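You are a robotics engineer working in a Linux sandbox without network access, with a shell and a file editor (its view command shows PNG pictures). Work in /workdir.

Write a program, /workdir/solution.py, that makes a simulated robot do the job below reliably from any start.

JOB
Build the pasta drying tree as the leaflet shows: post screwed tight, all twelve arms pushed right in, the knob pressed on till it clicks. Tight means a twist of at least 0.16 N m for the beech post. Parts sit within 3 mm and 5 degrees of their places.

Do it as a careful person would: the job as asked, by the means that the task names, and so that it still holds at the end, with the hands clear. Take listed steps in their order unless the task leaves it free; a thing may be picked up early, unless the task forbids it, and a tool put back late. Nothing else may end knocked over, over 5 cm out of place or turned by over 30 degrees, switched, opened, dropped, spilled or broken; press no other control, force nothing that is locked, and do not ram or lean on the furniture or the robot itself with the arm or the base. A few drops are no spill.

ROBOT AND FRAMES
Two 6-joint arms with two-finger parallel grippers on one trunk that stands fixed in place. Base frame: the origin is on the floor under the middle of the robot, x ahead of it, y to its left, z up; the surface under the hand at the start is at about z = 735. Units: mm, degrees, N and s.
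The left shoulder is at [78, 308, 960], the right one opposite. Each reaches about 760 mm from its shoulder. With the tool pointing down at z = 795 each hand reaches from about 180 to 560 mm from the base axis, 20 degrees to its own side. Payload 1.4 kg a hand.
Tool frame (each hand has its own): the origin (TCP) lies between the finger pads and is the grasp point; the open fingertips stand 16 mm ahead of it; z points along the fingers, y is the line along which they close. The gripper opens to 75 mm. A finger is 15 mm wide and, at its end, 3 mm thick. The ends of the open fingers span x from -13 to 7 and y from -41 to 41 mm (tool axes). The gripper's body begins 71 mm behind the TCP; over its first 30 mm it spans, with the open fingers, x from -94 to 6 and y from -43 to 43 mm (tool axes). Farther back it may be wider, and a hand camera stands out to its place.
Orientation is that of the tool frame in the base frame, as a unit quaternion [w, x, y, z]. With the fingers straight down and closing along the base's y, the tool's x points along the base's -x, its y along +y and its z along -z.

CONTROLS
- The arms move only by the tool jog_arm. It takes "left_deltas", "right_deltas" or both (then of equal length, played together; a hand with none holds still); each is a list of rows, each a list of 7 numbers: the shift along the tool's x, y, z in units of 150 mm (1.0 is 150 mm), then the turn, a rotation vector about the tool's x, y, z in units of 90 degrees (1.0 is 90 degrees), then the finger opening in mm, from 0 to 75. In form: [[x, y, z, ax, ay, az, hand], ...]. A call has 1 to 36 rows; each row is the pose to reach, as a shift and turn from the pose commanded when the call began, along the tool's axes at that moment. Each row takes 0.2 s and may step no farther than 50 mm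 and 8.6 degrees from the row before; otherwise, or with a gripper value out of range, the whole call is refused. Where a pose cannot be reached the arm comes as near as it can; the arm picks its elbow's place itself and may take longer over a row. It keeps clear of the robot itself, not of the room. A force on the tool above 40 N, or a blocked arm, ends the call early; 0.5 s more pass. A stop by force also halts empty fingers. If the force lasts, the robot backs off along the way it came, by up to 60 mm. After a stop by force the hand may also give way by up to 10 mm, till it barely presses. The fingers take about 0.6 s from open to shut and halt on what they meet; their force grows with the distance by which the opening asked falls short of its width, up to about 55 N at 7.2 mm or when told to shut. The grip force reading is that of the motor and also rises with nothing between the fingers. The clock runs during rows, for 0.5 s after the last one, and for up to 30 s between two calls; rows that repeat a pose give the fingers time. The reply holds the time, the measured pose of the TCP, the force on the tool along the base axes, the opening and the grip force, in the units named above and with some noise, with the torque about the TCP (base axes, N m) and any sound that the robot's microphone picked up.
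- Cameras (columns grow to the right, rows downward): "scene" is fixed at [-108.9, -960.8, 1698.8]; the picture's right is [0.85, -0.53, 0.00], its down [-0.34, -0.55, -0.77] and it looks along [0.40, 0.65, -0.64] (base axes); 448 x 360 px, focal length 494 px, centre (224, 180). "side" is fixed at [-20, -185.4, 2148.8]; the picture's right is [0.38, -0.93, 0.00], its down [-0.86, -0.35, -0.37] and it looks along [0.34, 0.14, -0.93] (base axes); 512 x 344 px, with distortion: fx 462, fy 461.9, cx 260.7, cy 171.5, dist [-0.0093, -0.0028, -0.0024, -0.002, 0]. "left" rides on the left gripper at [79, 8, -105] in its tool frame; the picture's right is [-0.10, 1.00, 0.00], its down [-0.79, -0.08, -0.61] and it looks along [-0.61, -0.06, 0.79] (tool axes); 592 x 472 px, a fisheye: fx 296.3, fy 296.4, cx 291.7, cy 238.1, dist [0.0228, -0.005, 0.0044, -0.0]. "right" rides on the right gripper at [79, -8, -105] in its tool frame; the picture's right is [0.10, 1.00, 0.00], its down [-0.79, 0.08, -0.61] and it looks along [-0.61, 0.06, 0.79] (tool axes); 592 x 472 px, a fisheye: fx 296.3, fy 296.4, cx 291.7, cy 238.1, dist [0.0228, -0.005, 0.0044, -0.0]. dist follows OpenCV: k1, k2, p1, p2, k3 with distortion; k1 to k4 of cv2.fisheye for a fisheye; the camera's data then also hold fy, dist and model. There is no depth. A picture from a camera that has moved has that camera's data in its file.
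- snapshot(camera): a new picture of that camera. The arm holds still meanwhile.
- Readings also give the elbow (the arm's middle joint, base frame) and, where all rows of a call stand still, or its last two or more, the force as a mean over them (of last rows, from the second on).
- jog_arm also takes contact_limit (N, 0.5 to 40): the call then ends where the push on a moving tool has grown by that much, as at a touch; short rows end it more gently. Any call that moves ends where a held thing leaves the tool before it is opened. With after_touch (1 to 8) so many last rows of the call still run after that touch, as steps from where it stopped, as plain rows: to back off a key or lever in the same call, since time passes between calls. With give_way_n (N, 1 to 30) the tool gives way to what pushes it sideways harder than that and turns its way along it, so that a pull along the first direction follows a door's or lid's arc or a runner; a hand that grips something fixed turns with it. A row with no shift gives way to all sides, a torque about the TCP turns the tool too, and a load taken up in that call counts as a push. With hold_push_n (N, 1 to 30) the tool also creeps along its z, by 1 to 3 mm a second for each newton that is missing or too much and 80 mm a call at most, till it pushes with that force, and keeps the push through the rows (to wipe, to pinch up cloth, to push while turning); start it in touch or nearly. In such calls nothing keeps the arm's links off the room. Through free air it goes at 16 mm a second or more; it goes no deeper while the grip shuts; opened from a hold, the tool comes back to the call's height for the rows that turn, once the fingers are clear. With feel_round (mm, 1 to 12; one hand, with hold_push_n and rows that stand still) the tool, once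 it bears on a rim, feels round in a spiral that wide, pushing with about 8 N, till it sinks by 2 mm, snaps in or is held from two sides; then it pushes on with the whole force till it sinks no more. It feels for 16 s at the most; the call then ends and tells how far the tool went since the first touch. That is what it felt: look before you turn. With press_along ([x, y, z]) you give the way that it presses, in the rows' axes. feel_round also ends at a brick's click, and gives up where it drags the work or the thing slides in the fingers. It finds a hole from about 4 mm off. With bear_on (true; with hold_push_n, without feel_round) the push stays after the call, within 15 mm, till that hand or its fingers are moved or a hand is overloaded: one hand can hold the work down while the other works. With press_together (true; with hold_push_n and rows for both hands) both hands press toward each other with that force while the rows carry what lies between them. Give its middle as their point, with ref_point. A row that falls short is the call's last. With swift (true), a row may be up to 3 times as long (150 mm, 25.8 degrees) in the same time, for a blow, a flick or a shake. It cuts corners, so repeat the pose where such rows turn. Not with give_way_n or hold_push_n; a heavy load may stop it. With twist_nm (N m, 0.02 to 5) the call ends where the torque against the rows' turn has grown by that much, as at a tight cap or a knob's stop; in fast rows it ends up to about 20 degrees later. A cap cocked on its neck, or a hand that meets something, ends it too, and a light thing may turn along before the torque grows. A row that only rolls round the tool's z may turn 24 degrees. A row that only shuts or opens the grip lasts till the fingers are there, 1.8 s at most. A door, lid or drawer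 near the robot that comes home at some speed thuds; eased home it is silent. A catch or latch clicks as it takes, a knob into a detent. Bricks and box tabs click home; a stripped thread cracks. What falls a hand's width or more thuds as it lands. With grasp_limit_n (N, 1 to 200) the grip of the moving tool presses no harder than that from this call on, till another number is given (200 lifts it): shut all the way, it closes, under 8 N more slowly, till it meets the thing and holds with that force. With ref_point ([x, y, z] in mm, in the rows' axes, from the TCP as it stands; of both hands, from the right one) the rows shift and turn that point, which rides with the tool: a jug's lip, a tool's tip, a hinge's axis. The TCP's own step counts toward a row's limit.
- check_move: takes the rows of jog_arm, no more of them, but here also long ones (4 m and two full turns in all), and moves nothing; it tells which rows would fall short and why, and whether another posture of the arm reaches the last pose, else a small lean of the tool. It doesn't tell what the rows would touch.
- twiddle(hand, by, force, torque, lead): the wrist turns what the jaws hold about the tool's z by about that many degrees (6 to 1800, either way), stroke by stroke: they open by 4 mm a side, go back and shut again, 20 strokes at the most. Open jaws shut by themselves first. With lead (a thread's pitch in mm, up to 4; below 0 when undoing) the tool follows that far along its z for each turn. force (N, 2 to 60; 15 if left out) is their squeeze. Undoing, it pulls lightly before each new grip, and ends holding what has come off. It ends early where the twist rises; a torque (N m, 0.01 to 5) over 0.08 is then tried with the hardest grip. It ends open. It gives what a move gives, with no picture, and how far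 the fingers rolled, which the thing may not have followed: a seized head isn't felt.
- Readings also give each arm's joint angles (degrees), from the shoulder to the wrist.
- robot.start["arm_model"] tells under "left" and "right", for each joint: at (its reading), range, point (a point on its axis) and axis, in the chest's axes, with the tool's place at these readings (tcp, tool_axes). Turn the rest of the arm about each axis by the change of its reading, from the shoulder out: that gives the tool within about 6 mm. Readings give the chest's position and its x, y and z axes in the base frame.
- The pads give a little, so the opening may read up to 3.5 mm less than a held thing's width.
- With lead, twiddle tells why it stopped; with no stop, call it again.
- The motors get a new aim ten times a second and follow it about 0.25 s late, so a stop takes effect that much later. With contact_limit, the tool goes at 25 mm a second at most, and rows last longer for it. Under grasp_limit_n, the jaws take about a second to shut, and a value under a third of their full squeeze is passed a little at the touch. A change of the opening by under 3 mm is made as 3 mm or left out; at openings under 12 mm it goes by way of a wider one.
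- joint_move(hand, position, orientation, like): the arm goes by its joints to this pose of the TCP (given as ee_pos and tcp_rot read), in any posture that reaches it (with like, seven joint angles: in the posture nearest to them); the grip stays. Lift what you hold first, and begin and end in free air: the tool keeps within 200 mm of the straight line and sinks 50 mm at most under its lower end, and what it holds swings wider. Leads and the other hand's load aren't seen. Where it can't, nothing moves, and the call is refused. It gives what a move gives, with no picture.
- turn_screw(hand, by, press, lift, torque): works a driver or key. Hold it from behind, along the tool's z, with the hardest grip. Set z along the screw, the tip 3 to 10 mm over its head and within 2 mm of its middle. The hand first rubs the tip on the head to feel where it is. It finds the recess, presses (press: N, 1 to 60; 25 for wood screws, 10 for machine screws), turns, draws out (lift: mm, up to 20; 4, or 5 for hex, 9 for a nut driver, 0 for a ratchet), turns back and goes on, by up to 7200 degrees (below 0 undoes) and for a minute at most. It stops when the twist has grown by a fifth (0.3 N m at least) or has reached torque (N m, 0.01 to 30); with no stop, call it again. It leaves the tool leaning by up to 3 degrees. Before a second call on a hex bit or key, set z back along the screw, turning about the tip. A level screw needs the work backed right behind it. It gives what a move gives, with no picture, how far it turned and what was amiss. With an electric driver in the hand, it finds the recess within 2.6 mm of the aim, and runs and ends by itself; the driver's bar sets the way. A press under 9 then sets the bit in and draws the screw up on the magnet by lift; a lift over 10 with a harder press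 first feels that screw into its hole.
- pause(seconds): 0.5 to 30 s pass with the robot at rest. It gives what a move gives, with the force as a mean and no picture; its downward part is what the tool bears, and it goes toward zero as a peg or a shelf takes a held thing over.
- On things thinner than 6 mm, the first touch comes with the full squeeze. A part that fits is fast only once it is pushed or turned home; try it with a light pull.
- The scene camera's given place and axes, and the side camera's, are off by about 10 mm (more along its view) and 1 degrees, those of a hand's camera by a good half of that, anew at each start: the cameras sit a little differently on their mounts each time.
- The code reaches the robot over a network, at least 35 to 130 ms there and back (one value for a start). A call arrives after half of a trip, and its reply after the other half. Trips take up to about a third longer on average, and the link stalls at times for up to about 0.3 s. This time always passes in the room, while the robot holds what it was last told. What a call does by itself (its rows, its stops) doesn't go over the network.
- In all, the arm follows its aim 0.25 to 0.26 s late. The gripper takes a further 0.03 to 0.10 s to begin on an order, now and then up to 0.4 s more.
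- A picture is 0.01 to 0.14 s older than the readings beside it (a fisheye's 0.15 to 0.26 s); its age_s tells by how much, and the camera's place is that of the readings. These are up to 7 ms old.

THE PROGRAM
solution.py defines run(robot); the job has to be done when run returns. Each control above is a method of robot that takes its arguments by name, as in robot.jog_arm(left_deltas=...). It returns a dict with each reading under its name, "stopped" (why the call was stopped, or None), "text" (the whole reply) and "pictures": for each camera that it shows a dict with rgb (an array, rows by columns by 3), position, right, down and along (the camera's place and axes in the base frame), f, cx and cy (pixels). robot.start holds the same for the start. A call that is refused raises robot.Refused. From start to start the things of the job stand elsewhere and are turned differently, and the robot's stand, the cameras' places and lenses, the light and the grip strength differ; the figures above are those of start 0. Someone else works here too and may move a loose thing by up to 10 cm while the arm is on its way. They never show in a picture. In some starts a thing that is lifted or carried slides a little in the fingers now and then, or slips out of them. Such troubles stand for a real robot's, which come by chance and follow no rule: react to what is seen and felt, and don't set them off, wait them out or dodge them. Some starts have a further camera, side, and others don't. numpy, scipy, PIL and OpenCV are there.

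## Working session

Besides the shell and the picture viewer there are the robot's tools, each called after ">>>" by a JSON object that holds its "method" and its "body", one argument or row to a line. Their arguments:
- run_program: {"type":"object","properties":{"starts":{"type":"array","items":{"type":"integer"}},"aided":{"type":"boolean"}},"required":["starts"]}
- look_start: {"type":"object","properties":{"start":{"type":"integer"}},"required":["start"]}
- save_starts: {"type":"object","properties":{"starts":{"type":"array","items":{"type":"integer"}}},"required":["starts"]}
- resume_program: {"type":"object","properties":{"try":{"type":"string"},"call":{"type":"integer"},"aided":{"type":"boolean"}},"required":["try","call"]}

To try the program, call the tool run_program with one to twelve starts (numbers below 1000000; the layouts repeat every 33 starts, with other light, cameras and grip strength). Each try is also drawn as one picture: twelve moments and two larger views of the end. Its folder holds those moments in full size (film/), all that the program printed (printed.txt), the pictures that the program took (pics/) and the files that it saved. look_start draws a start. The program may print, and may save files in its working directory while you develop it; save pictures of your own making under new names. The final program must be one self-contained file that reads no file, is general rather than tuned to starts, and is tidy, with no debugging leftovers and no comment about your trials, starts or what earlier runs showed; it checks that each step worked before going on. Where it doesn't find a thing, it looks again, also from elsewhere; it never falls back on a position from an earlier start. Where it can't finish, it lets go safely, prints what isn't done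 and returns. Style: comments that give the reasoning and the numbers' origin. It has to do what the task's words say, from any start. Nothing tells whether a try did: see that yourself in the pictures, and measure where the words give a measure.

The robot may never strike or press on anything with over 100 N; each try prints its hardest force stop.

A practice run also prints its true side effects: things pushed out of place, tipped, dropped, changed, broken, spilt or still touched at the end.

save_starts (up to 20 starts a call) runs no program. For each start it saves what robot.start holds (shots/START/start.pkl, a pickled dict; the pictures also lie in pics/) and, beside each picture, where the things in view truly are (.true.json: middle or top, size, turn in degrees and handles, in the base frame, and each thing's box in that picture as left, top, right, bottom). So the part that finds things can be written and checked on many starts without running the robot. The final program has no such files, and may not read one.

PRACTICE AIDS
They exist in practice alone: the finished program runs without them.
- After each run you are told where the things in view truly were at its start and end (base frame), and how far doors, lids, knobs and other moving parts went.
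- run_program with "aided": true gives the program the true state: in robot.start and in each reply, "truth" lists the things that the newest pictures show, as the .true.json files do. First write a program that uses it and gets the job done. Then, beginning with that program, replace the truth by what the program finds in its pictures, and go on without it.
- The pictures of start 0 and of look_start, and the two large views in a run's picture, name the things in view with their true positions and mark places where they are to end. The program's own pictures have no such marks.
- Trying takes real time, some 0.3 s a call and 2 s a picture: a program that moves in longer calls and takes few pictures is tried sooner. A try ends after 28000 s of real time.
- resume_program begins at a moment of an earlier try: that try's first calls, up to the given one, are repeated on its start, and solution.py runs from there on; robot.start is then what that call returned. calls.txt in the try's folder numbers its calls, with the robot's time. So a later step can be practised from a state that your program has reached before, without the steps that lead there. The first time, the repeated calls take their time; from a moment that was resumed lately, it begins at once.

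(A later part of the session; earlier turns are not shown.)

View /workdir/v/a.png

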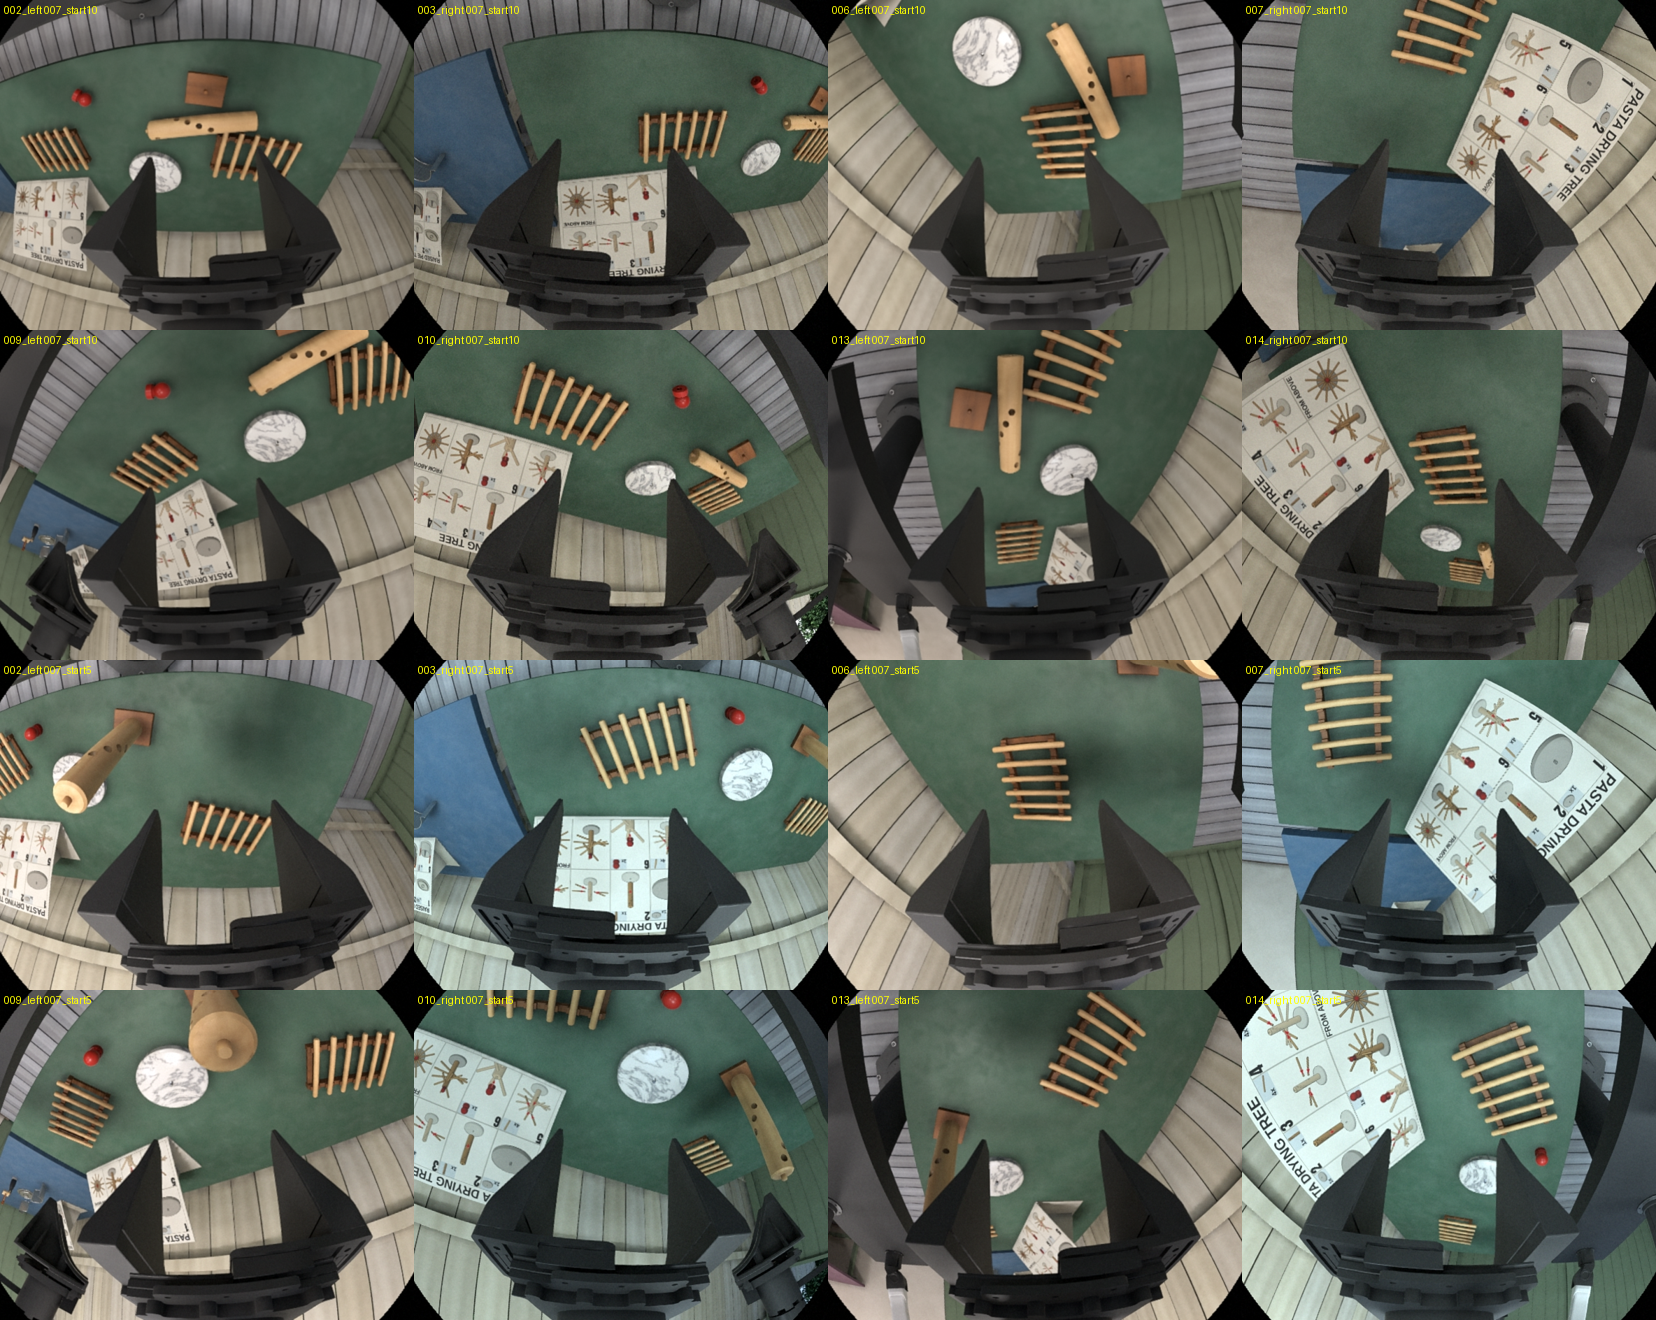

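```bash
cd /workdir; ls; wc -l *.py; cat lib0.py; cat devwrap.py; cat kin.py; cat geo.py
```

```text
cal0.py
cal1.py
cal_0.pkl
cal_23.pkl
cal_26.pkl
cal_33.pkl
cal_66.pkl
cal_7.pkl
devwrap.py
fit0.py
geo.py
kin.py
lib0.py
mont.py
pics
rect.py
runs
shots
solution.py
start0
stiff.py
summ.py
sv.py
v
vis0.py
   61 cal0.py
   56 cal1.py
   31 devwrap.py
   23 fit0.py
   28 geo.py
   45 kin.py
   58 lib0.py
   14 mont.py
   11 rect.py
  102 solution.py
    8 stiff.py
   16 summ.py
    5 sv.py
   33 vis0.py
  491 total
import numpy as np, time, json
from scipy.spatial.transform import Rotation as Rot
def unit(v): v=np.array(v,float); return v/np.linalg.norm(v)
def rotv(v): return Rot.from_rotvec(v).as_matrix()
def pose(r,h):
    w=r[h+'_tcp_rot']; return np.array(r[h+'_ee_pos']),Rot.from_quat([w[1],w[2],w[3],w[0]]).as_matrix()
def ori(az,pitch,roll=0):
    return Rot.from_euler('ZY',[az,-pitch],degrees=True).as_matrix()@np.diag([-1.,1,-1])@Rot.from_euler('Z',roll,degrees=True).as_matrix()
class Kin:
    def __init__(s,m,chest=(0,0,960.)):
        idx=[0,1,3,4,5,6]
        s.at=np.array(m['at'])[idx]; s.rng=np.array(m['range'])[idx]
        s.pt=np.array(m['point'])[idx]+chest; s.ax=np.array(m['axis'])[idx]
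        s.ax/=np.linalg.norm(s.ax,axis=1)[:,None]
        s.tcp=np.array(m['tcp'])+chest; s.R=Rot.from_matrix(np.array(m['tool_axes']).T).as_matrix()
    def fk(s,q,full=False):
        R=np.eye(3); t=np.zeros(3); P=[];A=[]
        for i in range(6):
            P.append(R@s.pt[i]+t); A.append(R@s.ax[i])
            Ri=rotv(s.ax[i]*np.radians(q[i]-s.at[i]))
            t=t+R@(s.pt[i]-Ri@s.pt[i]); R=R@Ri
        if full: return R@s.tcp+t,R@s.R,np.array(P),np.array(A)
        return R@s.tcp+t,R@s.R
    def ik(s,p,R,q0=None,it=60):
        q=np.array(s.at if q0 is None else q0,float)
        for k in range(it):
            pp,RR,P,A=s.fk(q,True)
            e=np.r_[p-pp,200*Rot.from_matrix(R@RR.T).as_rotvec()]
            if np.linalg.norm(e)<0.05: break
            J=np.vstack([np.cross(A,pp-P).T,200*A.T])
            dq=J.T@np.linalg.solve(J@J.T+25*np.eye(6),e)
            dq*=min(1,0.4/np.abs(dq).max())
            q=np.clip(q+np.degrees(dq),s.rng[:,0],s.rng[:,1])
        return q,np.linalg.norm(e)
class Rig:
    def __init__(s,robot):
        s.r=robot; st=robot.start; s.K={h:Kin(st['arm_model'][h]) for h in ('left','right')}
        s.cmd={h:pose(st,h) for h in s.K}; s.grip={h:75. for h in s.K}; s.last=dict(st); s.log=[]; s.t0=time.time()
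    def q(s,h): return np.array(s.last[h+'_joint angles'])[[0,1,3,4,5,6]]
    def note(s,r):
        open('replies.txt','a').write(r['text']+'\n----\n'); s.last.update({k:v for k,v in r.items() if k!='pictures'}); return r
    def go(s,tg,grip={},step=45,hold=0,**kw):
        n=1
        for h,(p,R) in tg.items():
            n=max(n,int(np.ceil(np.linalg.norm(p-s.cmd[h][0])/step)),int(np.ceil(np.degrees(Rot.from_matrix(s.cmd[h][1].T@R).magnitude())/8.4)))
        s.grip.update(grip); a={}
        for h,(p,R) in tg.items():
            p0,R0=s.cmd[h]; d=R0.T@(np.array(p)-p0)/150; w=Rot.from_matrix(R0.T@R).as_rotvec()/(np.pi/2)
            a[h+'_deltas']=[[float(x) for x in np.r_[d*min(1,i/n),w*min(1,i/n),s.grip[h]]] for i in range(1,n+1+hold)]
        r=s.note(s.r.jog_arm(**a,**kw))
        for h in tg: s.cmd[h]=pose(r,h) if r['stopped'] else (np.array(tg[h][0],float),tg[h][1])
        if r['stopped']: print('STOP',r['stopped'])
        return r
    def snap(s,c,tag=''):
        r=s.r.snapshot(camera=c)
        s.log.append(dict(cam=c,tag=tag,read={k:v for k,v in s.last.items() if k.startswith(('left','right','time'))},pos=r['pictures'][c]['position'].tolist(),truth=r.get('truth')))
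        json.dump(s.log,open('log.json','w'))
        return r


# ---- development wrapper (not part of the final program) ----
import json as _json, time as _time, traceback as _tb
class _Rec:
    def __init__(s, robot):
        s._r = robot; s.Refused = robot.Refused; s.start = robot.start; s.n = 0; s.t0 = _time.time()
        s._f = open('calls.jsonl', 'w'); s._w('start', {}, robot.start)
    def _w(s, name, kw, r):
        d = {k: v for k, v in r.items() if k not in ('pictures', 'text')}
        d['pictures'] = {c: p['position'].tolist() for c, p in r.get('pictures', {}).items()}
        s._f.write(_json.dumps(dict(n=s.n, name=name, kw=kw, r=d, real=round(_time.time() - s.t0, 1)), default=lambda o: o.tolist()) + '\n'); s._f.flush()
    def __getattr__(s, name):
        def call(**kw):
            s.n += 1
            try: r = getattr(s._r, name)(**kw)
            except s.Refused as e:
                s._w(name, kw, {'refused': str(e)}); raise
            s._w(name, kw, r); return r
        return call
_run = run
def run(robot):
    import builtins
    rec = _Rec(robot); f = open('dbg.txt', 'w')
    def dbg(*a):
        print(f'[{rec.n}]', *a, file=f); f.flush()
    globals()['dbg'] = dbg; globals()['REC'] = rec
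    np.set_printoptions(precision=2, suppress=True, linewidth=200)
    try: _run(rec)
    except Exception:
        dbg(_tb.format_exc()); print(_tb.format_exc()[-600:])
import numpy as np, pickle
from scipy.spatial.transform import Rotation as Rot
def rotv(v): return Rot.from_rotvec(v).as_matrix()
class Kin:
    def __init__(s,m,chest=(0,0,960.)):
        idx=[0,1,3,4,5,6]
        s.at=np.array(m['at'])[idx]; s.rng=np.array(m['range'])[idx]
        s.pt=np.array(m['point'])[idx]+chest; s.ax=np.array(m['axis'])[idx]
        s.ax/=np.linalg.norm(s.ax,axis=1)[:,None]
        s.tcp=np.array(m['tcp'])+chest; s.R=Rot.from_matrix(np.array(m['tool_axes']).T).as_matrix()
    def fk(s,q,full=False):
        R=np.eye(3); t=np.zeros(3); P=[];A=[]
        for i in range(6):
            P.append(R@s.pt[i]+t); A.append(R@s.ax[i])
            Ri=rotv(s.ax[i]*np.radians(q[i]-s.at[i]))
            t=t+R@(s.pt[i]-Ri@s.pt[i]); R=R@Ri
        if full: return R@s.tcp+t,R@s.R,np.array(P),np.array(A)
        return R@s.tcp+t,R@s.R
    def ik(s,p,R,q0=None,it=60):
        q=np.array(s.at if q0 is None else q0,float)
        for k in range(it):
            pp,RR,P,A=s.fk(q,True)
            e=np.r_[p-pp,200*Rot.from_matrix(R@RR.T).as_rotvec()]
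            if np.linalg.norm(e)<0.05: break
            J=np.vstack([np.cross(A,pp-P).T,200*A.T])
            dq=J.T@np.linalg.solve(J@J.T+25*np.eye(6),e)
            dq*=min(1,0.4/np.abs(dq).max())
            q=np.clip(q+np.degrees(dq),s.rng[:,0],s.rng[:,1])
        return q,np.linalg.norm(e)
if __name__=='__main__':
    st=pickle.load(open('shots/0/start.pkl','rb'))
    K={h:Kin(st['arm_model'][h]) for h in('left','right')}
    for s in range(1,6):
        t=pickle.load(open(f'shots/{s}/start.pkl','rb'))
        for h in K:
            q=np.array(t[h+'_joint angles'])[[0,1,3,4,5,6]]
            p,R=K[h].fk(q); w=t[h+'_tcp_rot']
            print(h,(p-t[h+'_ee_pos']).round(1),np.degrees((Rot.from_matrix(R)*Rot.from_quat(w[1:]+w[:1]).inv()).as_rotvec()).round(2))
    for h in K:
        p,R,P,A=K[h].fk([0,0,90,90,90,0],True); print(h,p.round(1),R.round(3),P.round(1),A.round(3),sep='\n')
    D=np.diag([-1.,1,-1])
    print('down reach')
    for z in (750,800,900,950,1000,1020,1040,1060,1080,1100):
        ok=[r for r in range(100,700,10) if K['left'].ik(np.array([60+r,300,z]),D,[0,20,90,70,90,0])[1]<0.5]
        print(z,ok[:1],ok[-1:],len(ok))
import numpy as np, json, cv2
from PIL import Image
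class Cam:
    def __init__(s,d):
        s.p=np.array(d['position'],float); s.R=np.array([d['right'],d['down'],d['along']],float).T
        s.fx=d['f']; s.fy=d.get('fy',d['f']); s.cx=d['cx']; s.cy=d['cy']; s.model=d.get('model'); s.k=np.array(d.get('dist',[0]*5),float)
    def proj(s,P):
        Q=(np.asarray(P,float)-s.p)@s.R
        if s.model=='fisheye':
            r=np.hypot(Q[...,0],Q[...,1])+1e-9; t=np.arctan2(r,Q[...,2]); k=s.k
            d=t*(1+k[0]*t**2+k[1]*t**4+k[2]*t**6+k[3]*t**8)/r
            x,y=Q[...,0]*d,Q[...,1]*d
        else:
            x,y=Q[...,0]/Q[...,2],Q[...,1]/Q[...,2]
        return np.stack([s.cx+s.fx*x,s.cy+s.fy*y],-1)
    def ray(s,uv):
        uv=np.asarray(uv,float); x=(uv[...,0]-s.cx)/s.fx; y=(uv[...,1]-s.cy)/s.fy
        if s.model=='fisheye':
            d=np.hypot(x,y)+1e-9; t=d.copy(); k=s.k
            for i in range(8): t=d/(1+k[0]*t**2+k[1]*t**4+k[2]*t**6+k[3]*t**8)
            v=np.stack([x/d*np.sin(t),y/d*np.sin(t),np.cos(t)],-1)
        else:
            v=np.stack([x,y,np.ones_like(x)],-1); v/=np.linalg.norm(v,axis=-1,keepdims=True)
        return v@s.R.T
    def onz(s,uv,z):
        v=s.ray(uv); return s.p+v*((z-s.p[2])/v[...,2])[...,None]
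def load(path):
    return np.array(Image.open(path+'.png').convert('RGB')),Cam(json.load(open(path+'.json')))
```

```bash
cd /workdir; cat vis0.py; cat cal0.py; cat cal1.py; cat solution.py | tail -60
```

```text
from geo import *
from scipy.spatial.transform import Rotation as Rot
from scipy.ndimage import map_coordinates, gaussian_filter1d
def rotv(v): return Rot.from_rotvec(v).as_matrix()
def unit(v): v=np.asarray(v,float); return v/np.linalg.norm(v,axis=-1,keepdims=True)
def samp(im,uv):
    uv=np.asarray(uv,np.float32); sh=uv.shape[:-1]; m=uv.reshape(-1,1,2) if len(sh)==1 else uv.reshape(sh[0],-1,2)
    o=cv2.remap(im,m,None,cv2.INTER_LINEAR,borderMode=cv2.BORDER_REPLICATE)
    return o.reshape(sh+im.shape[2:])
def cyl_sil(c,a,r,s,eye):
    P=c+np.outer(s,a); w=eye-c; w=w-a*(w@a); d=np.linalg.norm(w); w/=d; u=np.cross(a,w); out=[];N=[]
    for sg in(1,-1):
        n=w*r/d+sg*u*np.sqrt(1-(r/d)**2); out.append(P+r*n); N.append(np.tile(n,(len(s),1)))
    return np.vstack(out),np.vstack(N),np.tile(a,(2*len(s),1))
def rim_sil(c,a,r,n,eye,inner=0):
    # a: outward end normal; points of the rim that lie on the outline
    u=unit(np.cross(a,[0.3,0.5,0.81])); v=np.cross(a,u); t=np.arange(n)*2*np.pi/n
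    rad=np.outer(np.cos(t),u)+np.outer(np.sin(t),v); P=c+r*rad; e=unit(eye-P)
    f1=e@a; f2=(e*rad).sum(1); ok=(f1*f2<0)&(np.abs(f2)>0.25*np.sqrt(1-f1**2))
    return P[ok],(rad+a)[ok],np.cross(a,rad)[ok]
def normals(c,P,N,T):
    uv=c.proj(P); t=unit(c.proj(P+0.1*T)-uv); n=np.c_[t[:,1],-t[:,0]]
    n*=np.sign(((c.proj(P+0.1*N)-uv)*n).sum(1))[:,None]
    return uv,n
def edges(F,uv,n,rng,thr):
    s=np.arange(-rng-2,rng+2.01,0.5); pr=samp(F,uv[:,None]+s[None,:,None]*n[:,None])
    g=-gaussian_filter1d(pr,1.6,axis=1,order=1)*2
    gg=g*np.exp(-0.5*(s/(rng*1.2))**2); gg[:,:4]=0; gg[:,-4:]=0
    k=gg.argmax(1).clip(1,len(s)-2); i=np.arange(len(uv))
    for _ in range(2): k=(k+(g[i,k+1]>g[i,k])-(g[i,k-1]>g[i,k])*1).clip(1,len(s)-2)
    a,b,cc=g[i,k-1],g[i,k],g[i,k+1]; den=a-2*b+cc
    off=s[k]+0.25*(a-cc)/np.where(den<-1e-6,den,-1e9)
    return off,(b>thr)&(b>=a)&(b>=cc)
from vis0 import *
import glob,sys,pickle,os
def truth(s):
    th={}
    for f in glob.glob(f'shots/{s%33}/pics/*.true.json'):
        for t in json.load(open(f))['things']: th[(t['name'],tuple(t['centre']))]=t
    return list(th.values())
def dowels(s):
    th=truth(s); dw=[t for t in th if t['name']=='dowel arm']; C=np.array([t['centre'] for t in dw]); o=np.argsort(C[:,1]); out=[]
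    for g in(o[:6],o[6:]):
        c=C[g]; m=c.mean(0); d=unit((np.arange(6)-2.5)@(c-m)); a=np.cross(d,[0,0,1.])
        out+=[(m+38*(k-2.5)*d,a) for k in range(6)]
    return out,np.array([t for t in th if t['name']=='marble foot'][0]['centre'])
def fitcam(im,c,dw,foot,dbg=None):
    f=im.astype(np.float32); R,G,B=f[...,0],f[...,1],f[...,2]
    wood=((R>G*1.05)&(G>B*1.2)&(G>0.62*R)&(R>90)).astype(np.float32); green=((G>R*1.1)&(G>B*1.02)).astype(np.float32)
    white=((f.min(2)>110)&(f.min(2)>0.8*f.max(2))).astype(np.float32)
    ws=cv2.GaussianBlur(wood,(0,0),2); 
    s=np.linspace(-70,70,8); In=np.vstack([p+np.outer(s,a) for p,a in dw]); Out=np.vstack([p+np.outer(s,a)+sg*16*np.cross(a,[0,0,1]) for p,a in dw for sg in(1,-1)]+[p+np.outer([-90,90],a) for p,a in dw]*2)
    R0=c.R.copy(); best=(-1e9,)
    for rx in np.arange(-6,6.1,0.75):
      for ry in np.arange(-6,6.1,0.75):
        for rz in (-4,-2,0,2,4):
            c.R=R0@rotv(np.radians([rx,ry,rz])); sc=samp(ws,c.proj(In)).sum()-0.5*samp(ws,c.proj(Out)).sum()
            if sc>best[0]: best=(sc,c.R)
    c.R=best[1]; bias=np.zeros(2)
    for it,rng in enumerate([8,8,6,4,3,2,2,2]):
        L=[]
        for p,a in dw:
            L.append(cyl_sil(p,a,6,np.linspace(-68,68,18),c.p))
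            for sg in(1,-1): L.append(rim_sil(p+sg*74.7*a,sg*a,5.7,16,c.p))
        nd=sum(len(l[0]) for l in L)
        L.append(rim_sil(np.r_[foot[:2],754.6],np.array([0,0,1.]),74.6,150,c.p))
        P,N,T=[np.vstack(x) for x in zip(*L)]; kind=(np.arange(len(P))>=nd)*1
        uv,n=normals(c,P,N,T); off,ok=edges(R,uv,n,rng,6); e=uv+off[:,None]*n
        ok&=(e>4).all(1)&(e<[588,468]).all(1)&(np.hypot(*(e-[296,236]).T)<315)
        ok&=np.where(kind==0,samp(wood,e-2.5*n),samp(white,e-3*n))>0.5
        ok&=samp(green,e+3*n)>0.5
        P,n,e,kind=P[ok],n[ok],e[ok],kind[ok]
        for k in range(3):
            p0,Rr=c.p.copy(),c.R.copy()
            def res(x):
                c.p=p0+Rr@x[:3]; c.R=Rr@rotv(x[3:6]/200); return ((e-c.proj(P))*n).sum(1)-(bias+x[6:])[kind]
            r=res(np.zeros(8)); J=np.stack([(res(np.eye(8)[i]*0.01)-r)/0.01 for i in range(8)],1)
            w=1/(1+(r/max(0.3,rng/4 if it<5 else 0))**2); H=J.T@(J*w[:,None])+np.diag([.01]*6+[3,3])
            x=-np.linalg.solve(H,J.T@(w*r)); r=res(x); bias+=x[6:]
    if dbg:
        v=cv2.resize(im,None,fx=2,fy=2)
        for q,rr in zip(c.proj(P),r): cv2.circle(v,tuple((q*2+.5).round().astype(int)),1,(0,0,255) if abs(rr)<0.7 else (255,0,0),-1)
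        Image.fromarray(v).save(dbg)
    return len(r),np.median(abs(r)),bias,H
if __name__=='__main__':
  for s in map(int,sys.argv[1:]):
    d=f'runs/005_start{s}'; log=json.load(open(d+'/log.json')); fs=sorted(glob.glob(d+'/pics/*.png'))[4:]; dw,foot=dowels(s); out=[]
    for l,f in zip(log,fs):
        if l['tag']=='foot': continue
        im,c=load(f[:-4]); p0,R0=c.p.copy(),c.R.copy(); n,m,b,H=fitcam(im,c,dw,foot,dbg='v/f_'+os.path.basename(f) if s==0 else None)
        h=l['cam']; q=np.array(l['read'][h+'_joint angles'])[[0,1,3,4,5,6]]
        out.append(dict(h=h,tag=l['tag'],q=q,p0=p0,R0=R0,p=c.p,R=c.R,H=H,n=n,m=m,read=l['read']))
        if s==0: print(h,l['tag'],q,n,round(m,2),b.round(2),(R0.T@(c.p-p0)).round(1),np.degrees(Rot.from_matrix(R0.T@c.R).as_rotvec()).round(2))
    pickle.dump(out,open(f'cal_{s}.pkl','wb'))
import pickle,numpy as np,sys,cv2
from kin import Kin,Rot
np.set_printoptions(linewidth=200,suppress=True)
def rotv(v): return cv2.Rodrigues(np.asarray(v,float))[0]
st=pickle.load(open('shots/0/start.pkl','rb')); K={h:Kin(st['arm_model'][h]) for h in('left','right')}
def grav(k,q):
    p,R,P,A=k.fk(q,True)
    M=[(1.3,(P[1]+P[2])/2,2),(1.0,(P[2]+P[3])/2,3),(0.45,P[3]*.3+P[4]*.7,4),(0.4,P[5],5),(0.7,p+R@[-35,0,-85],6)]
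    return np.array([sum(A[i]@np.cross(c-P[i],[0,0,-9.81*m]) for m,c,n in M if i<n) for i in range(6)])/1000
names=dict(o=(6,3.),m=(3,4.),r=(3,.7),g=(6,.5),b=(6,.5),s=(6,1.5),B=(3,3.),A=(3,1.5),G=(6,.5),T=(3,3.),h=(12,.5),W=(3,1.))
def fit(D,h,terms,show=False):
    k=K[h]; G=[grav(k,d['q']) for d in D]; Ls=[]; F=[k.fk(d['q'],True) for d in D]
    for d in D:
        C=np.linalg.inv(d['H'])[:6,:6]*0.3**2*4+np.diag([.2**2]*3+[(0.05/57.3*200)**2]*3); Ls.append(np.linalg.cholesky(np.linalg.inv(C)).T)
    terms='omr'+terms.replace('o',''); sl={}; n=0; sg=[]
    for t in terms: sl[t]=slice(n,n+names[t][0]); n+=names[t][0]; sg+=[names[t][1]]*names[t][0]
    sg=np.array(sg)
    def errs(x):
        E=[]; X={t:x[s] for t,s in sl.items()}
        for i,(d,g,f) in enumerate(zip(D,G,F)):
            dq=X['o'].copy(); p,R=d['p0'],d['R0']
            if 'g' in X: dq+=X['g']*g
            if 'G' in X: dq+=X['G']*np.tanh(g/0.1)
            if 'b' in X and i: dq+=X['b']*np.sign(d['q']-D[i-1]['q'])
            if 's' in X: dq+=X['s']*(d['q']-[0,25,90,50,90,0])/57.3
            if 'h' in X: dq+=X['h'][:6]*np.sin(np.radians(d['q']))+X['h'][6:]*np.cos(np.radians(d['q']))
            p=p+R@X['m']; R=R@rotv(np.radians(X['r']))
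            if 'T' in X:
                Q=rotv(f[1]@np.radians(X['T'])); p=f[0]+Q@(p-f[0]); R=Q@R
            for j in range(5,-1,-1):
                Q=rotv(f[3][j]*np.radians(dq[j])); p=f[2][j]+Q@(p-f[2][j]); R=Q@R
            if 'A' in X:
                Q=rotv(np.radians(X['A'])); p=k.pt[1]+Q@(p-k.pt[1]); R=Q@R
            if 'B' in X: p=p+X['B']
            E.append(np.r_[d['R'].T@(p-d['p']),200*cv2.Rodrigues(d['R'].T@R)[0].ravel()])
        return np.array(E)
    f=lambda x:np.concatenate([L@e for L,e in zip(Ls,errs(x))])
    x=np.zeros(n)
    for it in range(6):
        r=f(x)
        if it<3: J=np.stack([(f(x+1e-3*e)-r)/1e-3 for e in np.eye(n)],1)
        w=1/(1+(r/3)**2) if it>1 else np.ones_like(r)
        x-=np.linalg.solve(J.T@(J*w[:,None])+np.diag(sg**-2.),J.T@(w*r)+x/sg**2)
    r=f(x); cost=(9*np.log(1+(r/3)**2)).sum()+((x/sg)**2).sum()
    E=errs(x); E[:,3:]*=57.3/200
    if show: print(h,terms,round(cost),np.sqrt(np.median(E**2,0)*2.2).round(2),' '.join(f'{t}{x[s].round(2)}' for t,s in sl.items()))
    return cost
if __name__=='__main__':
  ts=sys.argv[1].split(','); tot=np.zeros(len(ts))
  for s in sys.argv[2:]:
    A=pickle.load(open(f'cal_{s}.pkl','rb'))
    for h in K:
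        D=[d for d in A if d['h']==h and d['n']>60 and d['m']<0.4]
        c=[round(fit(D,h,t,len(ts)==1)) for t in ts]; tot+=c
        if len(ts)>1: print(s,h,len(D),dict(zip(ts,c)))
  print(tot)
        n=1
        for h,(p,R) in tg.items():
            n=max(n,int(np.ceil(np.linalg.norm(p-s.cmd[h][0])/step)),int(np.ceil(np.degrees(Rot.from_matrix(s.cmd[h][1].T@R).magnitude())/8.4)))
        s.grip.update(grip); a={}
        for h,(p,R) in tg.items():
            p0,R0=s.cmd[h]; d=R0.T@(np.array(p)-p0)/150; w=Rot.from_matrix(R0.T@R).as_rotvec()/(np.pi/2)
            a[h+'_deltas']=[[float(x) for x in np.r_[d*min(1,i/n),w*min(1,i/n),s.grip[h]]] for i in range(1,n+1+hold)]
        r=s.note(s.r.jog_arm(**a,**kw))
        for h in tg: s.cmd[h]=pose(r,h) if r['stopped'] else (np.array(tg[h][0],float),tg[h][1])
        if r['stopped']: print('STOP',r['stopped'])
        return r
    def snap(s,c,tag=''):
        r=s.r.snapshot(camera=c)
        s.log.append(dict(cam=c,tag=tag,read={k:v for k,v in s.last.items() if k.startswith(('left','right','time'))},pos=r['pictures'][c]['position'].tolist(),truth=r.get('truth')))
        json.dump(s.log,open('log.json','w'))
        return r
def run(robot):
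    g=Rig(robot)
    for q in ([-5,-5,92,86,90,0],[5,12,78,72,95,75],[30,5,85,70,90,0],[-5,10,80,78,85,-80]):
        rows={}
        n=int(max(np.abs(np.array(q)-g.q(h)).max() for h in g.K)/5)+2
        for h in g.K:
            p0,R0=g.cmd[h]; q0=g.K[h].ik(p0,R0,g.q(h))[0]; rows[h+'_deltas']=[]
            for i in range(1,n+2):
                p,R=g.K[h].fk(q0+(q-q0)*min(1,i/n))
                rows[h+'_deltas'].append([float(x) for x in np.r_[R0.T@(p-p0)/150,Rot.from_matrix(R0.T@R).as_rotvec()/(np.pi/2),75]])
            g.cmd[h]=(p,R)
        g.note(robot.jog_arm(**rows,swift=True))
        for h in g.K: robot.snapshot(camera=h)


# ---- development wrapper (not part of the final program) ----
import json as _json, time as _time, traceback as _tb
class _Rec:
    def __init__(s, robot):
        s._r = robot; s.Refused = robot.Refused; s.start = robot.start; s.n = 0; s.t0 = _time.time()
        s._f = open('calls.jsonl', 'w'); s._w('start', {}, robot.start)
    def _w(s, name, kw, r):
        d = {k: v for k, v in r.items() if k not in ('pictures', 'text')}
        d['pictures'] = {c: p['position'].tolist() for c, p in r.get('pictures', {}).items()}
        s._f.write(_json.dumps(dict(n=s.n, name=name, kw=kw, r=d, real=round(_time.time() - s.t0, 1)), default=lambda o: o.tolist()) + '\n'); s._f.flush()
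    def __getattr__(s, name):
        def call(**kw):
            s.n += 1
            try: r = getattr(s._r, name)(**kw)
            except s.Refused as e:
                s._w(name, kw, {'refused': str(e)}); raise
            s._w(name, kw, r); return r
        return call
_run = run
def run(robot):
    import builtins
    rec = _Rec(robot); f = open('dbg.txt', 'w')
    def dbg(*a):
        print(f'[{rec.n}]', *a, file=f); f.flush()
    globals()['dbg'] = dbg; globals()['REC'] = rec
    np.set_printoptions(precision=2, suppress=True, linewidth=200)
    try: _run(rec)
    except Exception:
        dbg(_tb.format_exc()); print(_tb.format_exc()[-600:])
```

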